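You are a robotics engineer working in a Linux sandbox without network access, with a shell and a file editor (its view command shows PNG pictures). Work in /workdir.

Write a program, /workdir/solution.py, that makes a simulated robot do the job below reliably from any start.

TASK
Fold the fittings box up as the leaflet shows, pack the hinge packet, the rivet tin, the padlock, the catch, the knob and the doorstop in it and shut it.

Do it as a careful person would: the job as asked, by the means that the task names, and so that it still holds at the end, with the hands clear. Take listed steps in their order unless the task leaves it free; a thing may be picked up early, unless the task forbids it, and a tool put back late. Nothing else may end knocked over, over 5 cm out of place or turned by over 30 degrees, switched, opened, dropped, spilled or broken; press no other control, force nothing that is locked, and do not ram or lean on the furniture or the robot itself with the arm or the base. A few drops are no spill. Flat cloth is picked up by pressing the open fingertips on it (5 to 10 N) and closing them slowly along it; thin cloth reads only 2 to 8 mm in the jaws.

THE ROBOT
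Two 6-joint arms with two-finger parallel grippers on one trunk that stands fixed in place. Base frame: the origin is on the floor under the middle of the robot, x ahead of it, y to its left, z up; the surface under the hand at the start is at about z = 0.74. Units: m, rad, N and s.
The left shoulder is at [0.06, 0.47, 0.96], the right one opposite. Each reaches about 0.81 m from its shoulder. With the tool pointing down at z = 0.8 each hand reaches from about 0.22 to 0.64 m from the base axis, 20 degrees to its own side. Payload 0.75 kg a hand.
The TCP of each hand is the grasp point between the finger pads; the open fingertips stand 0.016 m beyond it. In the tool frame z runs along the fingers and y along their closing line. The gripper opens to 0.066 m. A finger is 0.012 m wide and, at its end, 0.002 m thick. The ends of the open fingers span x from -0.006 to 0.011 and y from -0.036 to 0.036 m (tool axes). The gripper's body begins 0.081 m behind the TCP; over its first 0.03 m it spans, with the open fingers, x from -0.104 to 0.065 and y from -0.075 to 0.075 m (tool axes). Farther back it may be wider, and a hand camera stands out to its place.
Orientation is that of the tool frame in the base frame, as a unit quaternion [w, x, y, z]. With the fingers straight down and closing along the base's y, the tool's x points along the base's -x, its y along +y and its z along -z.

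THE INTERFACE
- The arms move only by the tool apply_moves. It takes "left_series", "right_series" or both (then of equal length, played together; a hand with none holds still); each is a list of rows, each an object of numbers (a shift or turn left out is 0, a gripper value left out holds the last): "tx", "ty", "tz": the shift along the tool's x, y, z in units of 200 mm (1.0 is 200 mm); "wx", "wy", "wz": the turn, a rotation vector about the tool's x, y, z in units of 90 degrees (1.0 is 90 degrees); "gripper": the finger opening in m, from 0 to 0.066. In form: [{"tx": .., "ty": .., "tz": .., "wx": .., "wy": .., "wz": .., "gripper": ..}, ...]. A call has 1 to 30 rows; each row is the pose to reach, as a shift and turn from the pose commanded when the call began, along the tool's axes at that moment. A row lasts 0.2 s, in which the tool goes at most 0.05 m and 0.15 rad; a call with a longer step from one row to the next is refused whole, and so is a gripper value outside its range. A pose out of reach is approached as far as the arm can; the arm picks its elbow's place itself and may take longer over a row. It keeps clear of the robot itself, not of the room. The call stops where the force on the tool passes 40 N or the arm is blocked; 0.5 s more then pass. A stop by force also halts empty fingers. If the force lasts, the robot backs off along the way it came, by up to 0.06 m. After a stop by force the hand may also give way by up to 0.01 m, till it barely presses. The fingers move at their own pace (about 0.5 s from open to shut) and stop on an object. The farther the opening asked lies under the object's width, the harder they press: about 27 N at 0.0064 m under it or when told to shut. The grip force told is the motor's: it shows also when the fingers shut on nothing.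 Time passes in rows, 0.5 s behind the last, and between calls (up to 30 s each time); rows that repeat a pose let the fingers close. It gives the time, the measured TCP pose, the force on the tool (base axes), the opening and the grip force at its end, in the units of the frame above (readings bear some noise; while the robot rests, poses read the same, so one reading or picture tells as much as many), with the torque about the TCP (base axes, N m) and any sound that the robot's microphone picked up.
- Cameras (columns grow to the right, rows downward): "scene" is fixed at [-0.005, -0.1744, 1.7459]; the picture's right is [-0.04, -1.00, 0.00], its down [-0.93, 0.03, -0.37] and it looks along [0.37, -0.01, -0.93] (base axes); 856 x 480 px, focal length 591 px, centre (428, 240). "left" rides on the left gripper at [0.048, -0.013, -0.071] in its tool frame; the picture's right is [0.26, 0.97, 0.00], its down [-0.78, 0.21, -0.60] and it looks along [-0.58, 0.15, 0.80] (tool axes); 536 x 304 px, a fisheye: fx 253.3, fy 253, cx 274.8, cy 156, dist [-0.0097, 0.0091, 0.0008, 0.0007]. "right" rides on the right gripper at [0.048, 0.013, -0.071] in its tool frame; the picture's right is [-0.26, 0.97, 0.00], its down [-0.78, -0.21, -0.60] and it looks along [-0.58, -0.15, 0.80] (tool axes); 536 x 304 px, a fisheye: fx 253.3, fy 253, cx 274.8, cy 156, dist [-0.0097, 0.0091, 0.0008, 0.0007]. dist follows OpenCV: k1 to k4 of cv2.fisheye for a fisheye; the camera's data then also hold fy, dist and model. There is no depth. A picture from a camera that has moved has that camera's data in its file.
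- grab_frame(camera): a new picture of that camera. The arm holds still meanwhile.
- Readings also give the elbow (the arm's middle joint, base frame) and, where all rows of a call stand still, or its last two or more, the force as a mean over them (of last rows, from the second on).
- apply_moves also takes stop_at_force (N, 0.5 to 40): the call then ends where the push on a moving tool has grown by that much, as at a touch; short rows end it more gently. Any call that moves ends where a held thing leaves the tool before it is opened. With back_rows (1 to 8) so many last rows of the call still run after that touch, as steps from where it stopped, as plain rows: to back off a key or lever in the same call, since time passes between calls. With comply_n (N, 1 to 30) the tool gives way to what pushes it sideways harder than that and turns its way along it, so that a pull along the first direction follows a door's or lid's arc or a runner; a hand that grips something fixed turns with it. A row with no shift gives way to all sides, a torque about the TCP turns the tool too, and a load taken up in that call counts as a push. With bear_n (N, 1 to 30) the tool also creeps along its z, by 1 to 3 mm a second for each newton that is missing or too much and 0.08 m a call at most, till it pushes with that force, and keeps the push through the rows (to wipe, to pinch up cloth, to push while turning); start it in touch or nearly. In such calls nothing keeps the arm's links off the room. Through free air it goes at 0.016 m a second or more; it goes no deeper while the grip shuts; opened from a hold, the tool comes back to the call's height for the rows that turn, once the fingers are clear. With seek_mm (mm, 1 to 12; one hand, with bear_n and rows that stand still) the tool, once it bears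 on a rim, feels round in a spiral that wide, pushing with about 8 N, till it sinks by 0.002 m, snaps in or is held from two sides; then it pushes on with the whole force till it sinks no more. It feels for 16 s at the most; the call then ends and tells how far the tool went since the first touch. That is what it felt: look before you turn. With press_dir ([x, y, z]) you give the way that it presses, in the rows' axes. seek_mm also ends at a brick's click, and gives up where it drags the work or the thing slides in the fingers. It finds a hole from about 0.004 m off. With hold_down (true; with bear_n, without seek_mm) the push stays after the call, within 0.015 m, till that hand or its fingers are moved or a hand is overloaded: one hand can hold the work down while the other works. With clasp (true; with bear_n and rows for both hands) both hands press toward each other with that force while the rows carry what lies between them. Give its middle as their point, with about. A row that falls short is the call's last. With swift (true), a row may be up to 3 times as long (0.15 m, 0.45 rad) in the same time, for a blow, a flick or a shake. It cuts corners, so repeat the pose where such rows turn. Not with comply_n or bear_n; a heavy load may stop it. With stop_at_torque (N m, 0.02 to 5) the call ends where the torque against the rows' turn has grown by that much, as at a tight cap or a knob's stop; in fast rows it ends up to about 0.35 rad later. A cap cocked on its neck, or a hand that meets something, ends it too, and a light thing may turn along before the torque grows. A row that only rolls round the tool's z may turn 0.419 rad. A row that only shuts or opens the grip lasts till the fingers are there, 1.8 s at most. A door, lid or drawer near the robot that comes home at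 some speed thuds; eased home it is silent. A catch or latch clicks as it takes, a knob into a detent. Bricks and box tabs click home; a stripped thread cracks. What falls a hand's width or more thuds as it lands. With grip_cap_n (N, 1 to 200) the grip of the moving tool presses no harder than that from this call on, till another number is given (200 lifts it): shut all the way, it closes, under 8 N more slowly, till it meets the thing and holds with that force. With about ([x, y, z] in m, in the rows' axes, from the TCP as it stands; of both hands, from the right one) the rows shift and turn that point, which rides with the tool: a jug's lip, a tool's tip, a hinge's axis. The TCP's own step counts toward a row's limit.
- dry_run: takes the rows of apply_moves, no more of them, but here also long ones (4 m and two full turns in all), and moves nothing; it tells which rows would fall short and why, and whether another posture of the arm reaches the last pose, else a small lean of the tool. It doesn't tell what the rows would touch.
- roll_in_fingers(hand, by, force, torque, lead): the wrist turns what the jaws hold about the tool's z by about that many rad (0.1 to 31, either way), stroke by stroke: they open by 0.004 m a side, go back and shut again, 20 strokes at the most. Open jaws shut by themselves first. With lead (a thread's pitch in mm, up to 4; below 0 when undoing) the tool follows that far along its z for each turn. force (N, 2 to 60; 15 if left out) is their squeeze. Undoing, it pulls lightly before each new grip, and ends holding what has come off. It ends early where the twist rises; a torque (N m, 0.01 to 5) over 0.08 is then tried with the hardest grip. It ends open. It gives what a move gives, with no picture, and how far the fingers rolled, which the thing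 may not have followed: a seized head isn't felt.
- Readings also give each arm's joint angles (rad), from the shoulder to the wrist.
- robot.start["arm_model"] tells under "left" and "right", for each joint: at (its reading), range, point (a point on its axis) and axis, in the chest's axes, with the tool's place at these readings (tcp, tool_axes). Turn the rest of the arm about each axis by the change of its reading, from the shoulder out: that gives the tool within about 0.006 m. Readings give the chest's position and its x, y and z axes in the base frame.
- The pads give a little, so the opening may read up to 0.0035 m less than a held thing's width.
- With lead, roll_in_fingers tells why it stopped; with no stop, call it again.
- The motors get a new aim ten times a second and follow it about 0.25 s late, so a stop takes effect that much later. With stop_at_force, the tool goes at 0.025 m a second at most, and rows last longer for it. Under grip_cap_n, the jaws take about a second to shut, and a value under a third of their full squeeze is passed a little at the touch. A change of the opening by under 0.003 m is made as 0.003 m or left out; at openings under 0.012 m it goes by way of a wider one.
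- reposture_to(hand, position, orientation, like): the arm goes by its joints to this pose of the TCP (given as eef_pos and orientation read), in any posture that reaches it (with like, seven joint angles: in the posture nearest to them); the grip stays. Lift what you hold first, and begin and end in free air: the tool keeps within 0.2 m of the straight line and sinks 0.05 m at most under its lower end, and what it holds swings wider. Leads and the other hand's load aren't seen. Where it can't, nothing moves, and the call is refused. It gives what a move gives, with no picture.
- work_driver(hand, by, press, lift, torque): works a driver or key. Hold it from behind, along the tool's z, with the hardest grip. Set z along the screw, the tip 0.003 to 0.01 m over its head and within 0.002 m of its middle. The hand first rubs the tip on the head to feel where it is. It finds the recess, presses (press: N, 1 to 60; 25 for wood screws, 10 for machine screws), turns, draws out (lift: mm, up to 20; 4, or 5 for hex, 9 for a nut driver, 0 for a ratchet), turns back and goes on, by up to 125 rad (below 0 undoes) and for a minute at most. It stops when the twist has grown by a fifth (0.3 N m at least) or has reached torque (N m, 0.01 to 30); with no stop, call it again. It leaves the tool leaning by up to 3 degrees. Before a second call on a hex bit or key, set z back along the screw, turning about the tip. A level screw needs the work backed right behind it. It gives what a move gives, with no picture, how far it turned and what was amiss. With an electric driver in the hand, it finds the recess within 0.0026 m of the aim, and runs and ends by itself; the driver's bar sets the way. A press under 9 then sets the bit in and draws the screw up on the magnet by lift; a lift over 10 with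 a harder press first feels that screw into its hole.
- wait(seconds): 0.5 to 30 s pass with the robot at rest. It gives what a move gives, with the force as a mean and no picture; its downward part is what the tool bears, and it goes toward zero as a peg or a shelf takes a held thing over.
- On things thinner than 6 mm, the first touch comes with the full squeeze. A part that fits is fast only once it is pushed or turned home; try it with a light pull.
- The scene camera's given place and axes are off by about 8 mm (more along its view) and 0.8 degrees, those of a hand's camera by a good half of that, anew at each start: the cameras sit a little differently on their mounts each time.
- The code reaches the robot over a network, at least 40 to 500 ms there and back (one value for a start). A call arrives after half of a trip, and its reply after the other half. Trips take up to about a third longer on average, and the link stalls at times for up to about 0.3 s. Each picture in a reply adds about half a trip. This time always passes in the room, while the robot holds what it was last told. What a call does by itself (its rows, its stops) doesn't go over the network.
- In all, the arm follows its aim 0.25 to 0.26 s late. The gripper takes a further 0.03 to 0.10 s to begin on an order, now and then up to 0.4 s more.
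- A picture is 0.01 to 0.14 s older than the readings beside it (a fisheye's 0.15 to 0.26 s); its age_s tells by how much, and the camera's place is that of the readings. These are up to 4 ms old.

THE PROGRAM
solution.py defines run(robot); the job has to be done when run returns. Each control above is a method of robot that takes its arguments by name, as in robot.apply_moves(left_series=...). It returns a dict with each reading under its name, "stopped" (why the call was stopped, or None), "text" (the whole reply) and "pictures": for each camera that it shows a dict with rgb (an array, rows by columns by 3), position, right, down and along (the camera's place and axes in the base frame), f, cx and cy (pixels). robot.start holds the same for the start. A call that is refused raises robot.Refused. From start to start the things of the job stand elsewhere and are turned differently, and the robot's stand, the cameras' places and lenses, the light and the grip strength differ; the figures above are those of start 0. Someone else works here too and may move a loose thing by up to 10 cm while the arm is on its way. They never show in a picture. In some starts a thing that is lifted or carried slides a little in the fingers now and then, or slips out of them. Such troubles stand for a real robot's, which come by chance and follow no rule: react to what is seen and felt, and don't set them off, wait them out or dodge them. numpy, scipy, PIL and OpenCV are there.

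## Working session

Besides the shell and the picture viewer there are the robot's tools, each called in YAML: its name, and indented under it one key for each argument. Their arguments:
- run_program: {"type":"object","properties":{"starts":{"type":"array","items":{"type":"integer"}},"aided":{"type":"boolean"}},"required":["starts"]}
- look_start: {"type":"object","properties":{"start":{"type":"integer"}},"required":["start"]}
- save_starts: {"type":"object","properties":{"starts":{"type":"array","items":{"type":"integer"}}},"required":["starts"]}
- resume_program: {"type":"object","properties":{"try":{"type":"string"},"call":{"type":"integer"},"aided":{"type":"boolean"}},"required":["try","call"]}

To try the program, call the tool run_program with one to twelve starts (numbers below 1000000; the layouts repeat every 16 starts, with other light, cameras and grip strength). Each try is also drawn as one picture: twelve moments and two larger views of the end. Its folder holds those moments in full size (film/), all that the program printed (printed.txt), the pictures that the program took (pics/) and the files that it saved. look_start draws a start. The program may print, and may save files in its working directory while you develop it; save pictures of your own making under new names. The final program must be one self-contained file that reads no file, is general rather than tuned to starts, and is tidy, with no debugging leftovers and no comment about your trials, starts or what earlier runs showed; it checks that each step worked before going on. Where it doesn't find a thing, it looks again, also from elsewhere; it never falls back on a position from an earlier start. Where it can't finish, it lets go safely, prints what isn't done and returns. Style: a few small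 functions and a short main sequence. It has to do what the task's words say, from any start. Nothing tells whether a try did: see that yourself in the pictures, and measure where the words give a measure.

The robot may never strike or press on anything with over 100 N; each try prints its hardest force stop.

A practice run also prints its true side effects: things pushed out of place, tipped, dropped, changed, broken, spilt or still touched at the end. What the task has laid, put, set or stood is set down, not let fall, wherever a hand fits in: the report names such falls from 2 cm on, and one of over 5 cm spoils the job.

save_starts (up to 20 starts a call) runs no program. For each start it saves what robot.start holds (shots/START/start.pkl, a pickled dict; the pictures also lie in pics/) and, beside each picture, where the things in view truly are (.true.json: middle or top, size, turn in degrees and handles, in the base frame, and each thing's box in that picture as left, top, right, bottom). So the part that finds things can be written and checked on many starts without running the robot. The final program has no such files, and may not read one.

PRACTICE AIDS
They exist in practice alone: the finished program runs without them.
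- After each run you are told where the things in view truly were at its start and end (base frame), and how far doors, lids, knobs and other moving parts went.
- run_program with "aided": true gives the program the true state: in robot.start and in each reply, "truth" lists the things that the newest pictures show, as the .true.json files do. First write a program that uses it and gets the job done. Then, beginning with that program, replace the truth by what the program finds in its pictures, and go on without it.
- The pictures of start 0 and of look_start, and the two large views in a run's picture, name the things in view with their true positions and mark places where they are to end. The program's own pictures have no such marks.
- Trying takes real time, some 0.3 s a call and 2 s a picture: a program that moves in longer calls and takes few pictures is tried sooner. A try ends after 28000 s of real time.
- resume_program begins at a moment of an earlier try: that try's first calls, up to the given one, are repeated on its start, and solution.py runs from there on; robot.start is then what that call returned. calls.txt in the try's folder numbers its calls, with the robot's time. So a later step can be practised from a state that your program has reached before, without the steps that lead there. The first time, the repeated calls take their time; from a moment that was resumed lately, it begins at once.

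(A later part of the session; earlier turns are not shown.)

```bash
cd /workdir && cat dev/job.py
```

```text
from ctl import *
from vis import *
Z=A(0,0,1); OPEN=0.066
OTHER={'left':'right','right':'left'}
def see(b,*cams):
    for c in cams: b.pic(c)
    t=b.truth['fittings box']; c=np.array(t['centre']); c[2]=0.74; b.frame=c,Rz(t['yaw']-180)
    b.ang={n:b.truth[k]['now'] for n,k in TRUE.items() if k in b.truth}
def st(b,tag,*names):
    t=b.truth['fittings box']; c,B=b.frame
    print(f"{tag!s:9s} t{b.last['time_s']:.0f} box {t['centre'][0]*1000:.0f},{t['centre'][1]*1000:.0f},{t['centre'][2]*1000-741:.0f},{t['yaw']:.0f}/{t['tilt']}",' '.join(f"{n}={b.truth[TRUE[n]]['now']:.0f}" for n in names if TRUE[n] in b.truth),
          *[f"{h[0]}{np.round(1000*B.T@(a.tip-c)).astype(int)} e{np.round(1000*B.T@(a.tip-a.aim[0])).astype(int)} F{np.round(B.T@a.F).astype(int)}" for h,a in b.arm.items()])
def G(b,p,R,w=OPEN,side=0,F=(0,0,0)):
    """goal in the box frame (mm)"""
    B=b.frame[1]; R=B@R
    return (b.P(*p)-R@A(-0.0045*np.clip(R[2,0]*8,-1,1),side*w/2,0),R,w,B@np.array(F,float))
def raised(g,z): return (g[0]+Z*z,g[1],g[2])
def rise(b,*hands,z=0.84):
    b.move({h:[(A(*b.arm[h].aim[0][:2],max(z,b.arm[h].aim[0][2])),b.arm[h].aim[1])] for h in hands})
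def above(a,g,z):
    while z>g[0][2]:
        p=A(*g[0][:2],z)
        if a.kin.ik(p-g[1]@TIP,g[1])[1]<1e-4: return p
        z-=0.01
    return g[0]
def over(b,z=0.84,**goals):
    for h,g in goals.items():
        a=b.arm[h]; o=balls(b.arm[OTHER[h]],b.arm[OTHER[h]].q); end=(above(a,g,z),g[1],g[2]); start=(above(a,a.aim,z),a.aim[1]); best=[]
        for out in(0,0.05,0.1,0.15,0.2):
            d=A(0,out*(1 if h=='left' else -1),0); way=[start]+([(start[0]+d,start[1]),(end[0]+d,end[1])] if out else [])+[end]
            Q=[a.kin.ik(w[0]-w[1]@TIP,w[1])[0] for w in way]
            c=min(gap(balls(a,p+(q-p)*t),o) for p,q in zip(Q,Q[1:]) for t in np.linspace(0,1,9))
            best.append((min(c,0.02)-out/100,way))
        way=max(best,key=lambda t:t[0])[1]; a.bias=np.zeros(6)
        if a.aim[0][2]<z-0.005: b.move({h:way[:1]})
        for w in way[1:]: b.movej({h:w})
def park(b,*hands): over(b,**{h:PARK[h]+(OPEN,) for h in hands})
def hold(b,h,p,R,N=17,w=OPEN,z=3,fv=0):
    g=G(b,(*p,z),R,w); over(b,**{h:g}); b.move({h:[raised(g,0.006)]}); b.settle([h],tol=0.003,n=2)
    g=G(b,(*p,z),R,w,F=(0,fv,-N)); b.move({h:[g[:3],g]},step=0.003); return g
def drag(b,h,p,R,x,y,yaw=180,N=10,g=None):
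    g=g or hold(b,h,p,R,N); see(b,h); a=b.arm[h]; c,B=b.frame; T=Rz(yaw-180)@B.T; tip=A(x,y,0.74)+T@(a.tip-c); tip[2]=a.aim[0][2]; R=T@a.R; d=tip-a.tip
    f=0.37*(N+4)*d/np.linalg.norm(d); b.frame=A(x,y,0.74),Rz(yaw-180)
    b.move({h:[(a.aim[0],a.aim[1],g[2],g[3]+f),(tip,R,g[2],g[3]+f)]},step=0.012,turn=0.05)
    for i in range(3):
        e=(tip-a.tip)*A(1,1,0)
        if np.linalg.norm(e)<0.003: break
        b.move({h:[(a.aim[0]+e,R,g[2],g[3]+f)]})
    st(b,'dragged'); b.move({h:[(tip,R,g[2],g[3]),(tip,R),(tip+Z*0.02,R)]})
def spring(L,th,r): return 1.08*L*np.radians(max(min(th,21),0.45*th))/r
def ramp(x,a,b): return float(np.clip((x-a)/(b-a),0,1))
class Hinge:
    def __init__(s,name,p,e,r,L,az,lean=30):
        s.name=name; s.p=A(*p,1.5); s.e=A(*e,0); s.r=r; s.L=L; s.R0=tool(az,lean); s.side=np.sign(s.R0[:,1]@s.e)
    def R(s,phi): return rv(np.cross(Z,s.e)*np.radians(phi))@s.R0
    def axes(s,th):
        c,n=np.cos(np.radians(th)),np.sin(np.radians(th)); return s.e*c+Z*n,Z*c-s.e*n
    def at(s,b,th,dr=0,f=0,t=0,d=0,n=1.5):
        phi=7+18*ramp(th,50,100); rad,nor=s.axes(th); p=s.p+rad*(s.r+dr)-nor*n-d*s.axes(max(th,94-phi))[0]; p[2]=max(p[2],0)
        return G(b,p,s.R(phi),OPEN-0.036*ramp(th,95,135),s.side,nor*t-rad*f)
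def pry(b,H,h,g,f=10,top=40):
    o=OTHER[h]; B=b.frame[1]
    def counter(f): return g[:3]+(g[3]+B@H.e*0.5*f,)
    th=b.ang[H.name]; a=H.at(b,0,dr=5); over(b,**{h:a}); b.move({h:[raised(a,0.003)]}); b.settle([h]); see(b,h)
    b.move({h:[H.at(b,0,dr=4,t=-3,n=3)]},step=0.002)
    b.move({h:[H.at(b,0,f=f,t=-2)],o:[counter(f)]},step=0.002); st(b,'in',H.name)
    T=(top/2,top); b.move({h:[H.at(b,th,f=f,t=spring(H.L,th,H.r)+f/5,n=1) for th in T],o:[counter(f*np.cos(np.radians(th))) for th in T]},step=0.03,hold=5); st(b,'pried',H.name)
    b.move({h:[H.at(b,top),H.at(b,top,dr=15)],o:[g]}); see(b,h); st(b,'set',H.name)
def bend(b,H,h,end,dwell=6,d=14,show=()):
    th=b.ang[H.name]; b.move({h:[H.at(b,max(th,30),dr=15),H.at(b,th,dr=6,d=d)]},step=0.015); b.settle([h],tol=0.002)
    T=np.linspace(th,end,int((end-th)/10)+2)
    b.move({h:[H.at(b,t,f=150/H.r*ramp(t,80,40),t=spring(H.L,t,H.r-d),d=d) for t in T]},step=0.015); st(b,'bent',H.name,*show); b.settle([h],tol=0.002); b.wait(dwell); st(b,'bent',H.name,*show)
    b.arm[h].bias=np.zeros(6); b.move({h:[H.at(b,t,d=d) for t in np.linspace(end,0.6*end-15,8)]}); rise(b,h,z=0.79+H.r/1000); see(b,h); st(b,'rest',H.name,*show)
def crease(b,H,h,g,end,f=10,**kw):
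    for i in range(4):
        if b.ang[H.name]<9: pry(b,H,h,g,f)
    bend(b,H,h,end,**kw)
def roll_over(b):
    H=Hinge('front',(0,74.1),(0,1),105.9,195,0,10); names=('front','top','inner','near_fear','far_fear')
    def at(f,rho,r=38,shut=False,back=0):
        top=min(rho,90); p,n=on(b,'inner',0,131.9+r,-1.5-back,front=f,top=top,inner=rho-top); phi=20*ramp(rho,160,110); p[2]=max(p[2],20)
        w=(77+33/np.tan(np.radians(f))-p[1])/np.cos(np.radians(phi))/1000 if shut else OPEN
        return G(b,p,H.R(phi),min(w,OPEN),-H.side,n*2)
    f,rho=b.ang['front'],b.ang['top']+b.ang['inner']
    g=at(f,rho,40,back=20); b.movej({'left':raised(g,0.05)}); b.move({'left':[g]})
    b.move({'left':[at(f+(70-f)*t,rho+(85-rho)*t,40) for t in np.linspace(0,1,5)]},step=0.015); st(b,85,*names)
    b.move({'left':[at(72,100),at(75,112)]},step=0.01); st(b,112,*names)
    b.move({'left':[at(75,112,shut=True),at(82,112,shut=True),at(90,112,shut=True)]},step=0.005); st(b,112,*names)
    b.move({'left':[at(90,t,shut=True) for t in(120,135,150)]},step=0.01); b.pic('right'); st(b,150,*names)
    b.move({'left':[G(b,(0,76,10),H.R(0),0.034,H.side)]},step=0.005); st(b,'low',*names)
    b.move({'left':[G(b,(0,76,10),H.R(0),w,H.side) for w in(0.030,0.026,0.022,0.018,0.014,0.010)]+[G(b,(0,71,10),H.R(0),0)]},hold=5); st(b,'shut',*names); print(b.L.width)
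    b.move({'left':[G(b,(0,71,10),H.R(0),0.016)]},hold=2); b.move({'left':[G(b,(0,71,26),H.R(0),0.016)]},step=0.006)
    b.move({'left':[G(b,(0,71,26),H.R(0),0)]},hold=5); st(b,'shut',*names); print(b.L.width)
    b.move({'left':[G(b,(0,71,26),H.R(0),0)]},hold=3,grip_cap_n=8)
    b.move({'left':[G(b,(0,71,16),H.R(0),0,F=(0,0,-8))]},hold=2,step=0.002); st(b,'slid',*names)
    b.move({'left':[G(b,(0,71,16),H.R(0),0)]},hold=4,grip_cap_n=200); st(b,'held',*names)
def carry(b,x,y,yaw=180):
    a=b.L; c,B=b.frame; T=Rz(yaw-180)@B.T; tip=A(x,y,0.74)+T@(a.aim[0]-c); R=T@a.aim[1]
    b.move({'left':[(a.aim[0]+Z*0.004,a.aim[1]),(tip+Z*0.004,R)]},step=0.012,turn=0.05); b.settle(['left']); b.move({'left':[(tip,R)]}); see(b,'left'); st(b,'carried',*ROLL[:3])
def let_go(b,h):
    b.move({h:[b.arm[h].aim+(0.03,)]},hold=2); rise(b,h)
def on(b,panel,u,v,z,**ang):
    R,t=frames({**b.ang,**ang}); k=NAMES.index(panel); return R[k]@A(u,v,z)+t[k]*1000+Z*1.5,R[k][:,2]
def ear_goal(b,name,e,w=0.012,f=0,up=0,gap=1.5):
    su=1 if name.startswith('far') else -1; sv=1 if 'fear' in name else -1; k=NAMES.index(name)
    p,n=on(b,name,su*(96.4+22+up),sv*(70.7+49),-gap,**{name:e}); E=frames({**b.ang,name:e})[0][k]
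    z=-su*E[:,0]
    if su>0: out=A(0.7,-0.7*sv,0); z=z+0.22*(out@E[:,1])*E[:,1]+0.18*max(out@n,0)*n; z/=np.linalg.norm(z)
    x=sv*E[:,1]; x=x-z*(x@z); x/=np.linalg.norm(x)
    return b.P(*(p+n*w*500)),b.frame[1]@np.c_[x,np.cross(z,x),z],w,b.frame[1]@n*f
def ear(b,name,h,end=138):
    at=lambda *a,**k:ear_goal(b,name,*a,**k)
    e=b.ang[name]; over(b,**{h:at(e,0.03,up=60,gap=15)}); b.move({h:[at(e,0.03,up=40,gap=15)]}); b.settle([h],tol=0.002); see(b,h)
    b.move({h:[at(e,0.03,gap=15),at(e,0.012,gap=5)]})
    b.move({h:[at(t,f=spring(60,t,48)) for t in np.linspace(e,end,19)]},step=0.015,turn=0.14)
    b.settle([h],tol=0.002); b.wait(6); st(b,'ear',name,name.split('_')[0])
    b.move({h:[at(t) for t in np.linspace(end,0.6*end,6)]+[at(0.6*end,0.024,gap=12)]},turn=0.14); rise(b,h); see(b,h); st(b,'rest',name,name.split('_')[0])
SIDES=[Hinge('far',(96.4,15),(1,0),51.4,141,-90,30),Hinge('near',(-96.4,15),(-1,0),51.4,141,-90,12)]
WINGS=[Hinge('far_wing',(92.3,-205),(1,0),43.2,126,90,30),Hinge('near_wing',(-92.3,-205),(-1,0),43.2,126,90,12)]
FRONT=Hinge('front',(0,74.1),(0,1),105.9,195,0,8)
FLAP=Hinge('flap',(0,-263.3),(0,-1),42.8,175,0,8)
BACK=Hinge('back',(0,-74.1),(0,-1),190.7,193,0,8)
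HR=tool(90,45); HL=tool(-90,45)
ROLL=('front','top','inner','near','far','near_fear','far_fear')
def prefold(b,low=20,tilt=-35):
    H=Hinge('front',(0,74.1),(0,1),105.9,195,0,10)
    def at(f,phi,w,r=48,n=2):
        p,_=on(b,'front',0,74.1+r,n,front=f); return G(b,p,H.R(phi),w,-H.side)
    f=b.ang['front']
    b.movej({'left':at(f,90-f,0.03,r=125,n=15)}); b.move({'left':[at(f,90-f,0.03,n=15),at(f,90-f,0.008,n=4)]}); st(b,'caged',*ROLL)
    for t in((0.2,0.4),(0.6,0.8),(0.9,1)):
        b.move({'left':[at(f+(low-f)*x,90-f+(tilt-90+f)*x,0.008) for x in t]}); b.pic('right'); st(b,'turn',*ROLL)
    b.settle(['left'],tol=0.002); b.wait(6); st(b,'dwell',*ROLL); b.arm['left'].bias=np.zeros(6)
    b.move({'left':[at(30,-10,0.008),at(40,0,0.008),at(40,0,0.03,n=10)]}); rise(b,'left',z=0.86); see(b,'left','right'); st(b,'rest',*ROLL)

LID=('back','lid','flap','near_wing','far_wing','near_bear','far_bear','near','far')
def lid_goal(b,back,lid=0,s=118,off=0,f=0,lean=45):
    R=tool(90,lean); c,n=on(b,'lid',0,-264.8,-1.5,back=back,lid=lid); p,_=on(b,'lid',0,-125-s,-1.5-off,back=back,lid=lid)
    if back<45: p=c+R[:,2]*(140-s)+R[:,0]*(5+off); p[2]=max(p[2],8); return b.P(*p),b.frame[1]@R,0.04,b.frame[1]@n*f
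    x=R[:,0]*np.clip((R[:,0]@n)*8,-1,1)*4.5
    return b.P(*(p-x)),b.frame[1]@R,0.04,b.frame[1]@n*f
def raise_lid(b,end=92):
    th=b.ang['back']+0.73*b.ang['lid']; g=lid_goal(b,th,s=160); over(b,right=g); b.move({'right':[g]}); b.settle(['right'],tol=0.002); see(b,'right')
    b.move({'right':[lid_goal(b,th)]},step=0.008); st(b,'under',*LID)
    for T in(np.linspace(th,40,4),(50,60,70),(80,end)):
        b.move({'right':[lid_goal(b,t,f=0.7) for t in T]},step=0.02); b.pic('left'); st(b,T[-1],*LID)
def lift_lid(b,top=55):
    H=Hinge('flap',(0,-263.3),(0,-1),42.8,175,0,8)
    def at(back,lid,flap,w,r=22):
        p,_=on(b,'flap',0,-263.3-r,0,back=back,lid=lid,flap=flap); return G(b,p,H.R(90-back-lid-flap),w)
    fl=b.ang['flap']; over(b,right=at(0,0,fl,0.035,60)); b.move({'right':[at(0,0,fl,0.035,55)]}); b.settle(['right'],tol=0.002); see(b,'right')
    b.move({'right':[at(0,0,fl,0.035)]}); b.move({'right':[at(0,0,fl,0)]},hold=3); st(b,'pinched',*LID[:3]); print(b.R.width)
    b.move({'right':[at(top*t,12*min(1,3*t),fl+(50-fl)*t,0) for t in np.linspace(0,1,7)]},step=0.02); st(b,'lifted',*LID[:3]); b.wait(4)
    b.move({'right':[at(25,5,60,0)]}); b.move({'right':[at(25,5,60,0.035)]},hold=2); b.move({'right':[at(25,5,60,0.035,70)]}); see(b,'right'); st(b,'rest',*LID)
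SPOTS={'hinge packet':(-52,-22),'knob':(-52,39),'padlock':(-2,-30),'doorstop':(-2,30),'rivet tin':(50,-35),'catch':(50,22)}
def reach(h,tip,R):
    k=Kin(h); q,e=k.ik(tip-R@TIP,R); w=np.linalg.norm(tip-R@TIP-R[:,2]*HAND-k.S)
    return min((0.604-w)*1000-10,(1.221-q[1]-0.05)*300,(q[4]-0.25)*300,(3.05-abs(q[5])-0.1)*300,(2.9-abs(q[3]))*300)
def pack(b,name):
    h='left' if b.truth[name]['centre'][1]>0 else 'right'; a=b.arm[h]; sg=1 if h=='left' else -1
    for i in range(3):
        t=b.truth[name]; c=np.array(t['centre']); c[2]=0.74; W=t['size'][1]; opts=[]
        azs=[t['yaw']+k*180 for k in(-1,0,1)] if t['size'][0]>W+0.003 else range(-120,121,15)
        for az in azs:
            for lean in(0,5,10,15,20,25,30,35,40):
                R=tool(az,lean); T=b.frame[1]@Rz(-90*sg-az); tip=c+Z*0.006-R[:,0]*0.0045+R[:,2]*A(1,1,0)*0.006; goal=b.P(*SPOTS[name],3)+T@(tip-c)
                m=min(reach(h,tip,R),reach(h,tip+Z*0.06,R),reach(h,goal,T@R),reach(h,goal+Z*0.1,T@R))
                opts.append((min(m,15)-lean*0.2-abs(az)*0.01,az,lean,tip,R,goal,T@R))
        m,az,lean,tip,R,goal,Rg=max(opts,key=lambda o:o[0]); w=min(OPEN,W+0.024); print(name,np.round(c,3),t['yaw'],t['size'],'az',az,'lean',lean,round(m))
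        if i==0: over(b,z=0.96 if h=='right' else 0.84,**{h:(tip+Z*0.04,R,w)})
        b.move({h:[(tip+Z*0.035,R,w)]}); b.settle([h],tol=0.002); b.pic(h)
        if np.linalg.norm((np.array(b.truth[name]['centre'])-c)[:2])<0.002: break
    b.move({h:[(tip,R,w)]}); b.move({h:[(tip,R,0)]},hold=4); print(name,'width',a.width,np.round(1000*(a.tip-tip)))
    b.move({h:[(tip+Z*0.05,R,0)]},carry=True); b.pic(h); R=Rg
    over(b,z=0.96 if h=='right' else 0.84,**{h:(goal,R,0)}); b.move({h:[(goal+Z*0.04,R,0)]}); b.settle([h],tol=0.002); b.pic(h)
    b.move({h:[(goal+Z*0.008,R,0),(goal-Z*0.001,R,0)]},step=0.008); b.move({h:[(goal-Z*0.001,R,a.width+0.009)]},hold=3); rise(b,h); see(b,h)
    t=b.truth[name]; print(name,np.round(1000*b.frame[1].T@(np.array(t['centre'])-b.frame[0])),t['yaw'],t['tilt']); st(b,'packed',*LID[:3])
def flap_goal(b,lid,flap,r=33,off=0,f=0):
    R=tool(-90,45); p,n=on(b,'flap',0,-263.3-r,-1.5-off,back=90,lid=lid,flap=flap); x=R[:,0]*np.clip((R[:,0]@n)*8,-1,1)*4.5
    return b.P(*(p-x)),b.frame[1]@R,0.04,b.frame[1]@n*f
def shut(b):
    g=hold(b,'left',(0,69),HL,w=0.04,z=55,fv=-3); see(b,'left')
    th=b.ang['back']+0.73*b.ang['lid']; a=lid_goal(b,th,s=160); over(b,z=0.96,right=a); b.move({'right':[a]}); b.settle(['right'],tol=0.002); see(b,'right')
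    b.move({'right':[lid_goal(b,th)]},step=0.008); b.move({'right':[lid_goal(b,t,f=0.7) for t in(40,50,60,70,80,90)]},step=0.02); b.pic('left'); st(b,90,*LID)
    for T in((10,20,30),(40,),(50,)):
        b.move({'right':[lid_goal(b,90,t,f=1.5) for t in T]},step=0.015); b.pic('left'); st(b,T[-1],*LID)
    return g
def tuck(b,g):
    b.move({'left':[g[:3],G(b,(0,130,90),HL,0.04),G(b,(0,120,125),HL,0.04)]}); b.move({'right':[lid_goal(b,90,62,f=1.5)]},step=0.015); b.settle(['right'],tol=0.002); see(b,'left'); st(b,62,*LID)
    fl=b.ang['flap']; b.move({'left':[flap_goal(b,62,fl,off=12)]}); b.settle(['left'],tol=0.002); see(b,'left'); st(b,'at',*LID[:3])
    for T in((fl,fl+10,fl+20),(max(fl+20,95),),(105,115)):
        b.move({'left':[flap_goal(b,62,t,f=3) for t in T]},step=0.008); b.pic('left'); st(b,T[-1],*LID[:3])
    b.move({'left':[flap_goal(b,71,109,f=3)],'right':[lid_goal(b,90,71,f=2)]},step=0.006); b.pic('left'); st(b,71,*LID[:3])
    b.move({'right':[lid_goal(b,90,78,f=3)]},step=0.006); b.pic('left'); st(b,78,*LID[:3])
    b.move({'left':[G(b,(0,110,80),HL,0.04)]},step=0.01); b.pic('left'); st(b,'left',*LID[:3])
    b.move({'right':[lid_goal(b,90,90,f=4),lid_goal(b,90,90,f=12)]},step=0.006); b.pic('left'); st(b,'home',*LID); b.wait(6)
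    b.move({'right':[lid_goal(b,90,90,off=40)]},step=0.01); b.pic('left'); st(b,'free',*LID); b.wait(10); b.pic('left'); st(b,'free',*LID)
def flat(b,H,h,end=172,dwell=1,d=14,N=6):
    th=b.ang[H.name]; b.move({h:[H.at(b,max(th,30),dr=15),H.at(b,th,dr=6,d=d)]},step=0.015); b.settle([h],tol=0.002)
    T=np.linspace(th,end,int((end-th)/10)+2)
    b.move({h:[H.at(b,t,f=150/H.r*ramp(t,80,40),t=spring(H.L,t,H.r-d)*(1-0.4*ramp(t,90,150))+N*ramp(t,150,172),d=d) for t in T]},step=0.015); st(b,'bent',H.name)
    if dwell: b.wait(dwell); st(b,'bent',H.name)
    b.arm[h].bias=np.zeros(6); b.move({h:[H.at(b,t,d=d) for t in np.linspace(end,0.6*end-15,8)]}); rise(b,h,z=0.79+H.r/1000); see(b,h); st(b,'rest',H.name)
def tuck(b,g):
    b.move({'left':[g[:3],G(b,(0,125,100),HL,0.04),G(b,(0,115,125),HL,0.04)]}); b.settle(['right'],tol=0.002); see(b,'left'); st(b,62,*LID)
    fl=b.ang['flap']; lid=b.ang['lid']; b.move({'left':[flap_goal(b,lid,fl,off=12)]}); b.settle(['left'],tol=0.002); see(b,'left'); st(b,'at',*LID[:3])
    for T in((fl,fl+10,fl+20),(90,),(100,110)):
        b.move({'left':[flap_goal(b,lid,t,f=3) for t in T]},step=0.008); b.pic('left'); st(b,T[-1],*LID[:3])
    b.move({'left':[flap_goal(b,71,106,f=3)],'right':[lid_goal(b,90,72,f=2)]},step=0.006); b.pic('left'); st(b,71,*LID[:3])
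    b.move({'right':[lid_goal(b,90,77,f=3)]},step=0.006); b.pic('left'); st(b,78,*LID[:3])
    b.move({'left':[G(b,(0,110,80),HL,0.04)]},step=0.01); b.pic('left'); st(b,'left',*LID[:3])
    b.move({'right':[lid_goal(b,90,90,f=4),lid_goal(b,90,90,f=12)]},step=0.006); b.pic('left'); st(b,'home',*LID); b.wait(6)
    b.move({'right':[lid_goal(b,90,90,off=60)]},step=0.01); b.pic('left'); st(b,'free',*LID); b.wait(10); b.pic('left'); st(b,'free',*LID)
def tuck(b,g):
    b.move({'left':[g[:3],G(b,(0,125,100),HL,0.04),G(b,(0,115,135),HL,0.04)]}); b.settle(['right'],tol=0.002); see(b,'left'); st(b,62,*LID)
    fl=b.ang['flap']; lid=b.ang['lid']; r=27; b.move({'left':[flap_goal(b,lid,fl,r,off=12)]}); b.settle(['left'],tol=0.002); see(b,'left'); st(b,'at',*LID[:3])
    b.move({'left':[flap_goal(b,lid+2,fl+3,r,f=1)]},step=0.005)
    b.move({'right':[lid_goal(b,90,lid,off=15),G(b,(0,-100,70),HR),G(b,(0,-95,39),HR)]}); see(b,'right','left'); st(b,'away',*LID[:3])
    b.move({'right':[G(b,(0,-75.6-6.4,39),HR,F=(0,2,0))]},step=0.005); b.settle(['right'],tol=0.002); see(b,'right','left'); st(b,'stop',*LID[:3])
    for T in((fl+10,fl+20),(90,),(100,107)):
        b.move({'left':[flap_goal(b,64,t,r,f=2+5*ramp(t,60,100)) for t in T],'right':[G(b,(0,-75.6-6.4,39),HR,F=(0,2+4*ramp(t,60,100),0)) for t in T]},step=0.008); b.pic('left'); st(b,T[-1],*LID[:3])
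    b.move({'left':[flap_goal(b,70,107,r,f=7),flap_goal(b,76,104,r,f=7)]},step=0.006); b.pic('left'); st(b,76,*LID[:3])
    b.move({'left':[G(b,(0,75,62),HL,0.04),G(b,(0,130,100),HL,0.04)],'right':[G(b,(0,-75.6-6.4,39),HR)]},step=0.01); b.wait(2); b.pic('left'); st(b,'left',*LID[:3])
    b.move({'left':[G(b,(0,90,120),HL,0.04),G(b,(0,45,100),HL,0.04)]}); b.move({'left':[G(b,(0,52,54),HL,0.04,F=(0,0,-4)),G(b,(0,52,54),HL,0.04,F=(0,0,-12))]},step=0.008); b.pic('left'); st(b,'home',*LID); b.wait(6)
    b.move({'left':[G(b,(0,52,60),HL,0.04),G(b,(0,130,120),HL,0.04)],'right':[G(b,(0,-130,60),HR)]},step=0.01); b.pic('left'); st(b,'free',*LID); b.wait(10); b.pic('left'); b.pic('right'); st(b,'free',*LID)
def flap_goal(b,lid,flap,r=26,off=0,f=0,down=0,w=0.031):
    p,n=on(b,'flap',0,-263.3-r,-1.5-off,back=90,lid=lid,flap=flap)
    return G(b,p,FRONT.R(45),w,FRONT.side,n*f-Z*down)
def tuck(b,g):
    b.move({'left':[g[:3],G(b,(0,125,100),HL,0.04)]}); b.settle(['right'],tol=0.002); see(b,'left'); st(b,62,*LID)
    fl=b.ang['flap']; lid=b.ang['lid']; b.movej({'left':flap_goal(b,lid,fl,r=60,off=30)}); b.move({'left':[flap_goal(b,lid,fl,off=12)]}); b.settle(['left'],tol=0.002); see(b,'left'); st(b,'at',*LID[:3])
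    b.move({'left':[flap_goal(b,lid+2,fl+3,f=1)]},step=0.005)
    b.move({'right':[lid_goal(b,90,lid,off=15),G(b,(0,-100,70),HR),G(b,(0,-95,39),HR)]}); see(b,'right','left'); st(b,'away',*LID[:3])
    b.move({'right':[G(b,(0,-75.6-6.4,39),HR,F=(0,2,0))]},step=0.005); b.settle(['right'],tol=0.002); see(b,'right','left'); st(b,'stop',*LID[:3])
    for T in((fl+10,fl+20),(90,),(100,118)):
        b.move({'left':[flap_goal(b,64,t,f=1+3*ramp(t,60,100)) for t in T]},step=0.008); b.pic('left'); st(b,T[-1],*LID[:3])
    for l,t in((70,118),(78,116)):
        b.move({'left':[flap_goal(b,l,t,f=4,down=1.5)]},step=0.006); b.pic('left'); st(b,l,*LID[:3])
    b.move({'left':[G(b,(0,75,60),FRONT.R(45),0.031,FRONT.side)]},step=0.005); b.pic('left'); st(b,'out',*LID[:3])
    b.move({'left':[G(b,(0,120,110),FRONT.R(45),0.031)],'right':[G(b,(0,-75.6-6.4,39),HR)]},step=0.01); b.wait(2); b.pic('left'); st(b,'left',*LID[:3])
    R=FRONT.R(20); b.move({'left':[G(b,(0,45,110),R,0)]}); b.move({'left':[G(b,(0,52,54),R,0,F=(0,0,-4)),G(b,(0,52,54),R,0,F=(0,0,-12))]},step=0.008); b.pic('left'); st(b,'home',*LID); b.wait(6)
    b.move({'left':[G(b,(0,52,90),R,0),G(b,(0,130,120),R,0.04)],'right':[G(b,(0,-130,60),HR)]},step=0.01); b.pic('left'); st(b,'free',*LID); b.wait(10); b.pic('left'); b.pic('right'); st(b,'free',*LID)
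```

```bash
cd /workdir && cat dev/ctl.py; cat solution.py; cat dev/p.sh dev/mos.py; ls runs; ls runs/058*
```

```text
from kin import *
import pickle,re
TIP=np.array([0.0035,0,0.0175])
FRIC=np.array([3,14,8,4,4,4])*1e-3
STIFF=np.array([73,230,250,15,37,12.])
def A(*v): return np.array(v,float)
BODY=np.array([(0,41,-15,14),(0,-41,-15,14),(0,45,-50,26),(0,-45,-50,26),(0,-55,-95,26),(0,-20,-95,28),(0,20,-95,28),(0,55,-95,26),(-78,0,-100,34),(-45,0,-105,28),(50,0,-80,24),(0,0,-135,38),(0,0,-170,35)])/1000
def balls(a,q):
    p,R,_,P=a.kin.fk(q,True); c=BODY[:,:3].copy(); c[:4,1]-=np.sign(c[:4,1])*(0.033-a.width/2)
    return np.vstack([np.c_[c@R.T+p,BODY[:,3]],[np.r_[P[3]+(P[2]-P[3])*t,0.04] for t in(0,0.2,0.4,0.6)]])
def gap(a,b): return (np.linalg.norm(a[:,None,:3]-b[None,:,:3],axis=2)-a[:,None,3]-b[None,:,3]).min()
class Arm:
    def __init__(s,name,start):
        s.name=name; s.kin=Kin(name); s.off=np.zeros(6)
        s.read(start); s.cmd=(s.p.copy(),s.R.copy()); s.qd=s.q.copy(); s.qc=s.q.copy(); s.dir=np.zeros(6); s.bias=np.zeros(6); s.grip=s.width
        s.aim=(s.tip,s.R); s.push=np.zeros(3); s.load=np.zeros(6)
    def read(s,r):
        s.qr=np.array(r[s.name+'_joint angles'])[J]; s.pr=np.array(r[s.name+'_eef_pos']); s.Rr=q2R(r[s.name+'_orientation'])
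        s.q=s.qr+s.off; s.p,s.R=s.kin.fk(s.q); s.p=s.p+s.pr-s.kin.fk(s.qr)[0]
        s.width=r[s.name+'_grip_width']; s.tip=s.p+s.R@TIP; s.F=np.array(r[s.name+'_wrist_force'])
    def sync(s):
        s.cmd=(s.pr.copy(),s.Rr.copy()); s.qd=s.q.copy(); s.aim=(s.tip,s.R); s.push=np.zeros(3); s.load=np.zeros(6)
    def sag(s,q):
        p,R,Jm,P=s.kin.fk(q,True)
        return -Jm[2]*A(0,0.034,0.021,0,0,0)
    def step(s,tip,R,F=None):
        q,e=s.kin.ik(tip-R@TIP,R,s.qd)
        if e>1e-3: print('IK FAIL',s.name,np.round(tip,3),round(e,4),np.round(q,2))
        return s.stepq(q,F)
    def stepq(s,q,F=None):
        if F is not None: s.push=F
        p,R,Jm,_=s.kin.fk(q,True); load=Jm.T@np.r_[s.push,np.cross(R@TIP,s.push)]/STIFF
        s.dir=np.clip(s.dir+(q-s.qd+load-s.load)/0.003,-1,1); s.qd=q; s.load=load
        s.qc=q-s.off-s.sag(q)+FRIC*s.dir+s.bias+load
        return s.kin.fk(s.qc)
class Bot:
    def __init__(s,robot):
        s.r=robot; s.last=robot.start; s.log=[]; s.truth={}; s.n=-1
        s.arm={h:Arm(h,robot.start) for h in('left','right')}; s.L=s.arm['left']; s.R=s.arm['right']; s.take(robot.start,'start')
    def loadcal(s):
        CAL=pickle.load(open('/workdir/dev/cal.pkl','rb')); key=np.round(s.r.start['left_eef_pos'],4).tolist()
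        import glob,os
        n=int(os.getcwd().split('start')[-1]) if 'start' in os.getcwd() else None
        for run in glob.glob('/workdir/runs/010_*'):
            if np.allclose(pickle.load(open(run+'/log.pkl','rb'))[1][0]['left']['p'],key,atol=3e-4): n=int(run.split('start')[-1])
        print('calibration of start',n)
        for h,a in s.arm.items():
            c=CAL[n,h]; a.off=c['off']; a.pc=c['pc']; a.Rc=c['Rc']; a.read(s.last); a.qd=a.q.copy(); a.aim=(a.tip,a.R)
    def ckpt(s,name,**extra):
        pickle.dump((s.arm,s.n,s.truth,extra),open(f'ck_{name}.pkl','wb')); print(f'CKPT {name} call {s.n}')
    def restore(s,run,name):
        import glob
        s.arm,s.n,tr,extra=pickle.load(open(glob.glob(f'/workdir/runs/{run}*')[0]+f'/ck_{name}.pkl','rb')); s.L=s.arm['left']; s.R=s.arm['right']
        s.truth={**tr,**s.truth}; return extra
    def take(s,r,tag):
        s.n+=1
        if 'time_s' in r:
            s.last=r
            for a in s.arm.values(): a.read(r)
        for t in r.get('truth',[]): s.truth[t['name'].replace('fittings box ','')]=t
        s.log.append(dict(tag=tag,t=s.last['time_s'],truth=dict(s.truth),**{h:dict(q=a.q,qd=a.qd,qc=a.qc,dir=a.dir,p=a.p,R=a.R,F=a.F,M=s.last[h+'_moment'],w=a.width) for h,a in s.arm.items()}))
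        for l in r['text'].split('\n'):
            if not l.startswith(('left_','right_','chest','time_s','left joints','right joints','taken')): print('   !!',l[:300])
        return r
    def rep(s,h,tip,R,like=None):
        a=s.arm[h]; tip=np.array(tip,float); R0=R; q,e=a.kin.ik(tip-R@TIP,R); p,R=a.kin.fk(q-a.off)
        if like is None: like=q-a.off
        kw={} if like is None else dict(like=[float(x) for x in np.insert(like,2,0)])
        s.take(s.r.reposture_to(hand=h,position=list(map(float,p)),orientation=R2q(R),**kw),'rep')
        a.cmd=(p,R); a.qd=a.q.copy(); a.aim=(tip,R0); a.bias=np.zeros(6); a.dir=np.zeros(6)
    def move(s,paths,step=0.025,turn=0.11,hold=0,**kw):
        """paths: {hand:[(tip,R[,grip]),...]} of equal length"""
        n=max(len(p) for p in paths.values()); seq={h:[] for h in paths}
        for k in range(n):
            m=1; seg={}
            for h,path in paths.items():
                a=s.arm[h]; w=path[min(k,len(path)-1)]; p0,R0=a.aim
                seg[h]=(p0,R0,np.array(w[0],float)-p0,logR(R0.T@w[1]),a.push,np.array(w[3],float) if len(w)>3 else np.zeros(3))
                m=max(m,int(np.ceil(np.linalg.norm(seg[h][2])/step)),int(np.ceil(np.linalg.norm(seg[h][3])/turn)),int(np.ceil(np.linalg.norm(seg[h][5]-a.push)/6)))
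                a.aim=(np.array(w[0],float),w[1])
                if len(w)>2: a.grip=w[2]
            for h,(p0,R0,d,w,F0,F1) in seg.items():
                for i in range(1,m+1): seq[h].append(s.arm[h].step(p0+d*i/m,R0@rv(w*i/m),F0+(F1-F0)*i/m)+(s.arm[h].grip,))
        for h in seq: seq[h]+=seq[h][-1:]*hold
        return s.play(seq,**kw)
    def movej(s,goals,hold=0):
        Q={}; n=1
        for h,w in goals.items():
            a=s.arm[h]; q,e=a.kin.ik(np.array(w[0])-w[1]@TIP,w[1]); assert e<1e-2,(h,q,e)
            Q[h]=(a.qd,q-a.qd); a.aim=(np.array(w[0],float),w[1])
            if len(w)>2: a.grip=w[2]
            P=[a.kin.fk(a.qd+(q-a.qd)*t) for t in np.linspace(0,1,13)]
            n=max([n]+[int(np.ceil(12*max(np.linalg.norm(x[0]-y[0])/0.03,np.linalg.norm(logR(x[1].T@y[1]))/0.11))) for x,y in zip(P,P[1:])]+[int(np.abs(q-a.qd).max()/0.2)])
        return s.play({h:[s.arm[h].stepq(q0+d*min(1,i/n))+(s.arm[h].grip,) for i in range(1,n+1+hold)] for h,(q0,d) in Q.items()})
    def play(s,seq,tag='move',carry=False,**kw):
        n=len(next(iter(seq.values())))
        Q={h:[a.kin.ik(p,R)[0]+a.off-a.load for p,R,_ in seq[h]] if h in seq else [a.q]*n for h,a in s.arm.items()}
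        g=min(gap(balls(s.L,x),balls(s.R,y)) for x,y in zip(Q['left'],Q['right']))
        if g<-0.003: print('   near',round(g*1000),'call',s.n+1)
        k=0
        while k<n:
            args={}
            for h,poses in seq.items():
                p0,R0=s.arm[h].cmd; rows=[]
                for p,R,g in poses[k:k+30]:
                    v=np.r_[R0.T@(p-p0)/0.2,logR(R0.T@R)/(np.pi/2),np.clip(g,0,0.066)]
                    rows.append(dict(zip(('tx','ty','tz','wx','wy','wz','gripper'),map(float,v))))
                args[h+'_series']=rows; s.arm[h].cmd=(p,R)
            r=s.take(s.r.apply_moves(**args,**kw),tag)
            if 'left the tool' in (r['stopped'] or '') and not carry:
                for h,a in s.arm.items():
                    seq.setdefault(h,[a.cmd+(a.grip,)]*n); a.cmd=(a.pr.copy(),a.Rr.copy())
                k+=max(0,int(re.search(r'row (\d+)',r['text']).group(1))-1); continue
            k+=30
            if 'now the measured one' in r['text']:
                for h in s.arm: s.arm[h].sync()
                if 'stop_at_force' in kw or 'left the tool' in r['text']: return r
            if r['stopped'] or 'out of reach' in r['text']: s.save(); raise RuntimeError('stopped')
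        return r
    def settle(s,hands,tol=0.001,n=3):
        for i in range(n):
            seq={}
            for h in hands:
                a=s.arm[h]; e=a.qd-a.q
                if np.linalg.norm(a.tip-a.aim[0])<tol: continue
                d=np.where(abs(e)>0.0015,np.sign(e),a.dir)
                a.bias=a.bias+np.where(abs(e)>0.0015,e*np.where(d*a.dir>0.5,1,0.5),0); a.dir=d
                seq[h]=[a.step(*a.aim)+(a.grip,)]
            if not seq: break
            s.play(seq,tag='settle')
    def touch(s,h,d=A(0,0,-1),far=0.02,dz=0.002):
        a=s.arm[h]; 
        for i in range(int(far/dz)):
            s.move({h:[(a.aim[0]+d*dz,a.aim[1])]},step=dz/2+1e-6)
            lag=(a.aim[0]-a.tip)@d
            if i==0: lag0=lag; F0=-a.F@d
            if lag-lag0>0.0015 and -a.F@d-F0>5: return
    def pic(s,c):
        r=s.take(s.r.grab_frame(camera=c),'pic'); s.log[-1]['cam']=c; return r['pictures'][c]
    def wait(s,t=0.5): return s.take(s.r.wait(seconds=t),'wait')
    def save(s): pickle.dump((s.r.start['arm_model'],s.log),open('log.pkl','wb'))
    def look(s):
        b=s.truth['fittings box']; c=np.array(b['centre']); c[2]=0.74
        s.frame=c,Rz(b['yaw']-180)
    def boxframe(s): return s.frame
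    def show(s,tag,names=(),hands=('left','right')):
        c,B=s.boxframe(); b=s.truth['fittings box']
        o=f"{tag:10s} t={s.last['time_s']:.0f} box {b['centre'][0]*1000:.0f},{b['centre'][1]*1000:.0f},{b['centre'][2]*1000-741:.0f} {b['yaw']:.0f}/{b['tilt']} |"
        for h in hands:
            a=s.arm[h]; o+=f" {h[0]} {np.round(1000*B.T@(a.tip-c)).astype(int)} e{np.round(1000*B.T@(a.tip-a.aim[0])).astype(int)}"
        print(o,' '.join(f"{''.join(w[0] for w in n.split())}={s.truth[n]['now']:.0f}" for n in names if n in s.truth))
    def P(s,u,v,z):
        c,B=s.boxframe(); return c+B@A(u,v,z)/1000
    def O(s,az,tilt,roll=0): return s.boxframe()[1]@tool(az,tilt,roll)
    def fing(s,pt,R,w,side=None):
        """pose that puts one finger's tip (the lower one if side is None) at pt"""
        if side is None: side=-np.sign(R[2,1])
        return (pt-R[:,1]*side*(w/2+0.0005),R,w)
    def fpos(s,h,side=None):
        a=s.arm[h]; c,B=s.boxframe()
        if side is None: side=-np.sign(a.R[2,1])
        return np.round(1000*B.T@(a.tip+a.R[:,1]*side*(a.width/2+0.0005)-c),1)
    def shift(s,h,u,v,z,**kw):
        a=s.arm[h]; return s.move({h:[(a.aim[0]+s.boxframe()[1]@A(u,v,z)/1000,a.aim[1])]},**kw)
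PARK={'left':(A(0.33,0.42,0.98),tool(-20,5)),'right':(A(0.33,-0.42,0.98),tool(20,5))}
def corner(R,w,side):
    """lowest corner of a finger's tip, from the middle of the tips"""
    return R@A(-0.0045*np.sign(R[2,0]),side*w/2,0)
def at(pt,R,w,side,F=(0,0,0)): return (pt-corner(R,w,side),R,w,np.array(F,float))
def cpos(b,h,side):
    a=b.arm[h]; c,B=b.boxframe(); return np.round(1000*B.T@(a.tip+corner(a.R,a.width,side)-c),1)
def tr(b,*names):
    t=b.truth['fittings box']
    return ' '.join(f"{''.join(w[0] for w in n.split())}={b.truth[n]['now']:.0f}" for n in names if n in b.truth)+f" box {t['centre'][0]*1000:.0f},{t['centre'][1]*1000:.0f},{t['yaw']:.0f}/{t['tilt']}"
import sys; sys.path.insert(0,'/workdir/dev')
from job import *
def run(robot):
    b=Bot(robot); b.__dict__.update(b.restore('055','half')); g=b.g
    tuck(b,g); park(b,'left','right'); b.pic('scene'); st(b,'end',*LID)
    b.save()
#!/bin/bash
# p.sh RUN [from] : compact print of a run
cat /workdir/runs/$1*/printed.txt | sed 's/  */ /g; s/\[ /[/g' | tail -n +${2:-1} | head -n ${3:-200}
import sys,glob,cv2,numpy as np,json
# usage: mos.py run [pattern] [cols] [scale]  -> tmp/a.png ; scene pictures are cropped round the box
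run=glob.glob(f'/workdir/runs/{sys.argv[1]}*')[0]
sel=sys.argv[2] if len(sys.argv)>2 else 'all'
cols=int(sys.argv[3]) if len(sys.argv)>3 else 3
sc=float(sys.argv[4]) if len(sys.argv)>4 else 1
fs=[f for f in sorted(glob.glob(run+'/pics/*.png')) if '/000_' not in f]
if sel in('left','right','scene'): fs=[f for f in fs if sel in f]
elif sel!='all': fs=eval('fs['+sel+']') if ':' in sel else [fs[int(i)] for i in sel.split(',')]
out=[]
for f in fs:
    im=cv2.imread(f); c=json.load(open(f[:-3]+'json'))
    if 'scene' in f:
        P=np.array([0.43,-0.03,0.78])-c['position']; w=P@c['along']
        x,y=c['cx']+c['f']*(P@c['right'])/w,c['cy']+c['f']*(P@c['down'])/w
        k=536/(0.62*c['f']/w); a=np.degrees(np.arctan2(-c['down'][1],-c['right'][1]))
        M=cv2.getRotationMatrix2D((x,y),a,k); M[:,2]+=(268-x,152-y)
        im=cv2.warpAffine(im,M,(536,304),flags=cv2.INTER_CUBIC)
    else: im=cv2.rotate(im,cv2.ROTATE_180)
    im=cv2.resize(im,None,fx=sc,fy=sc,interpolation=cv2.INTER_CUBIC)
    im=(255*(im/255.)**0.8).astype(np.uint8)
    cv2.putText(im,f.split('/')[-1][:-4],(5,18),0,0.6,(0,255,255),2); out.append(im)
while len(out)%cols: out.append(out[0]*0)
cv2.imwrite('/workdir/tmp/a.png',np.vstack([np.hstack(out[i:i+cols]) for i in range(0,len(out),cols)]))
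002_start15
003_start15
004_start15
005_start5
006_start5
007_start5
008_start5
009_start3
010_start12
010_start25
010_start3
011_start3
012_start3
013_start3
014_start3
015_start3
016_start3
017_start3
018_start3
019_start3
020_start3
021_start3
022_start3
023_start3
024_start3
025_start3
026_start3
027_start3
028_start3
029_start3
030_start3
031_start3
032_start3
033_start3
034_start3
035_start3
036_start3
037_start3
038_start3
039_start3
040_start3
041_start3
042_start3
043_start3
044_start3
045_start3
046_start3
047_start3
048_start3
049_start3
050_start3
051_start3
052_start3
053_start3
054_start3
055_start3
056_start3
057_start3
058_start3
calls.txt
film
film.png
log.pkl
pics
printed.txt
solution.py
```

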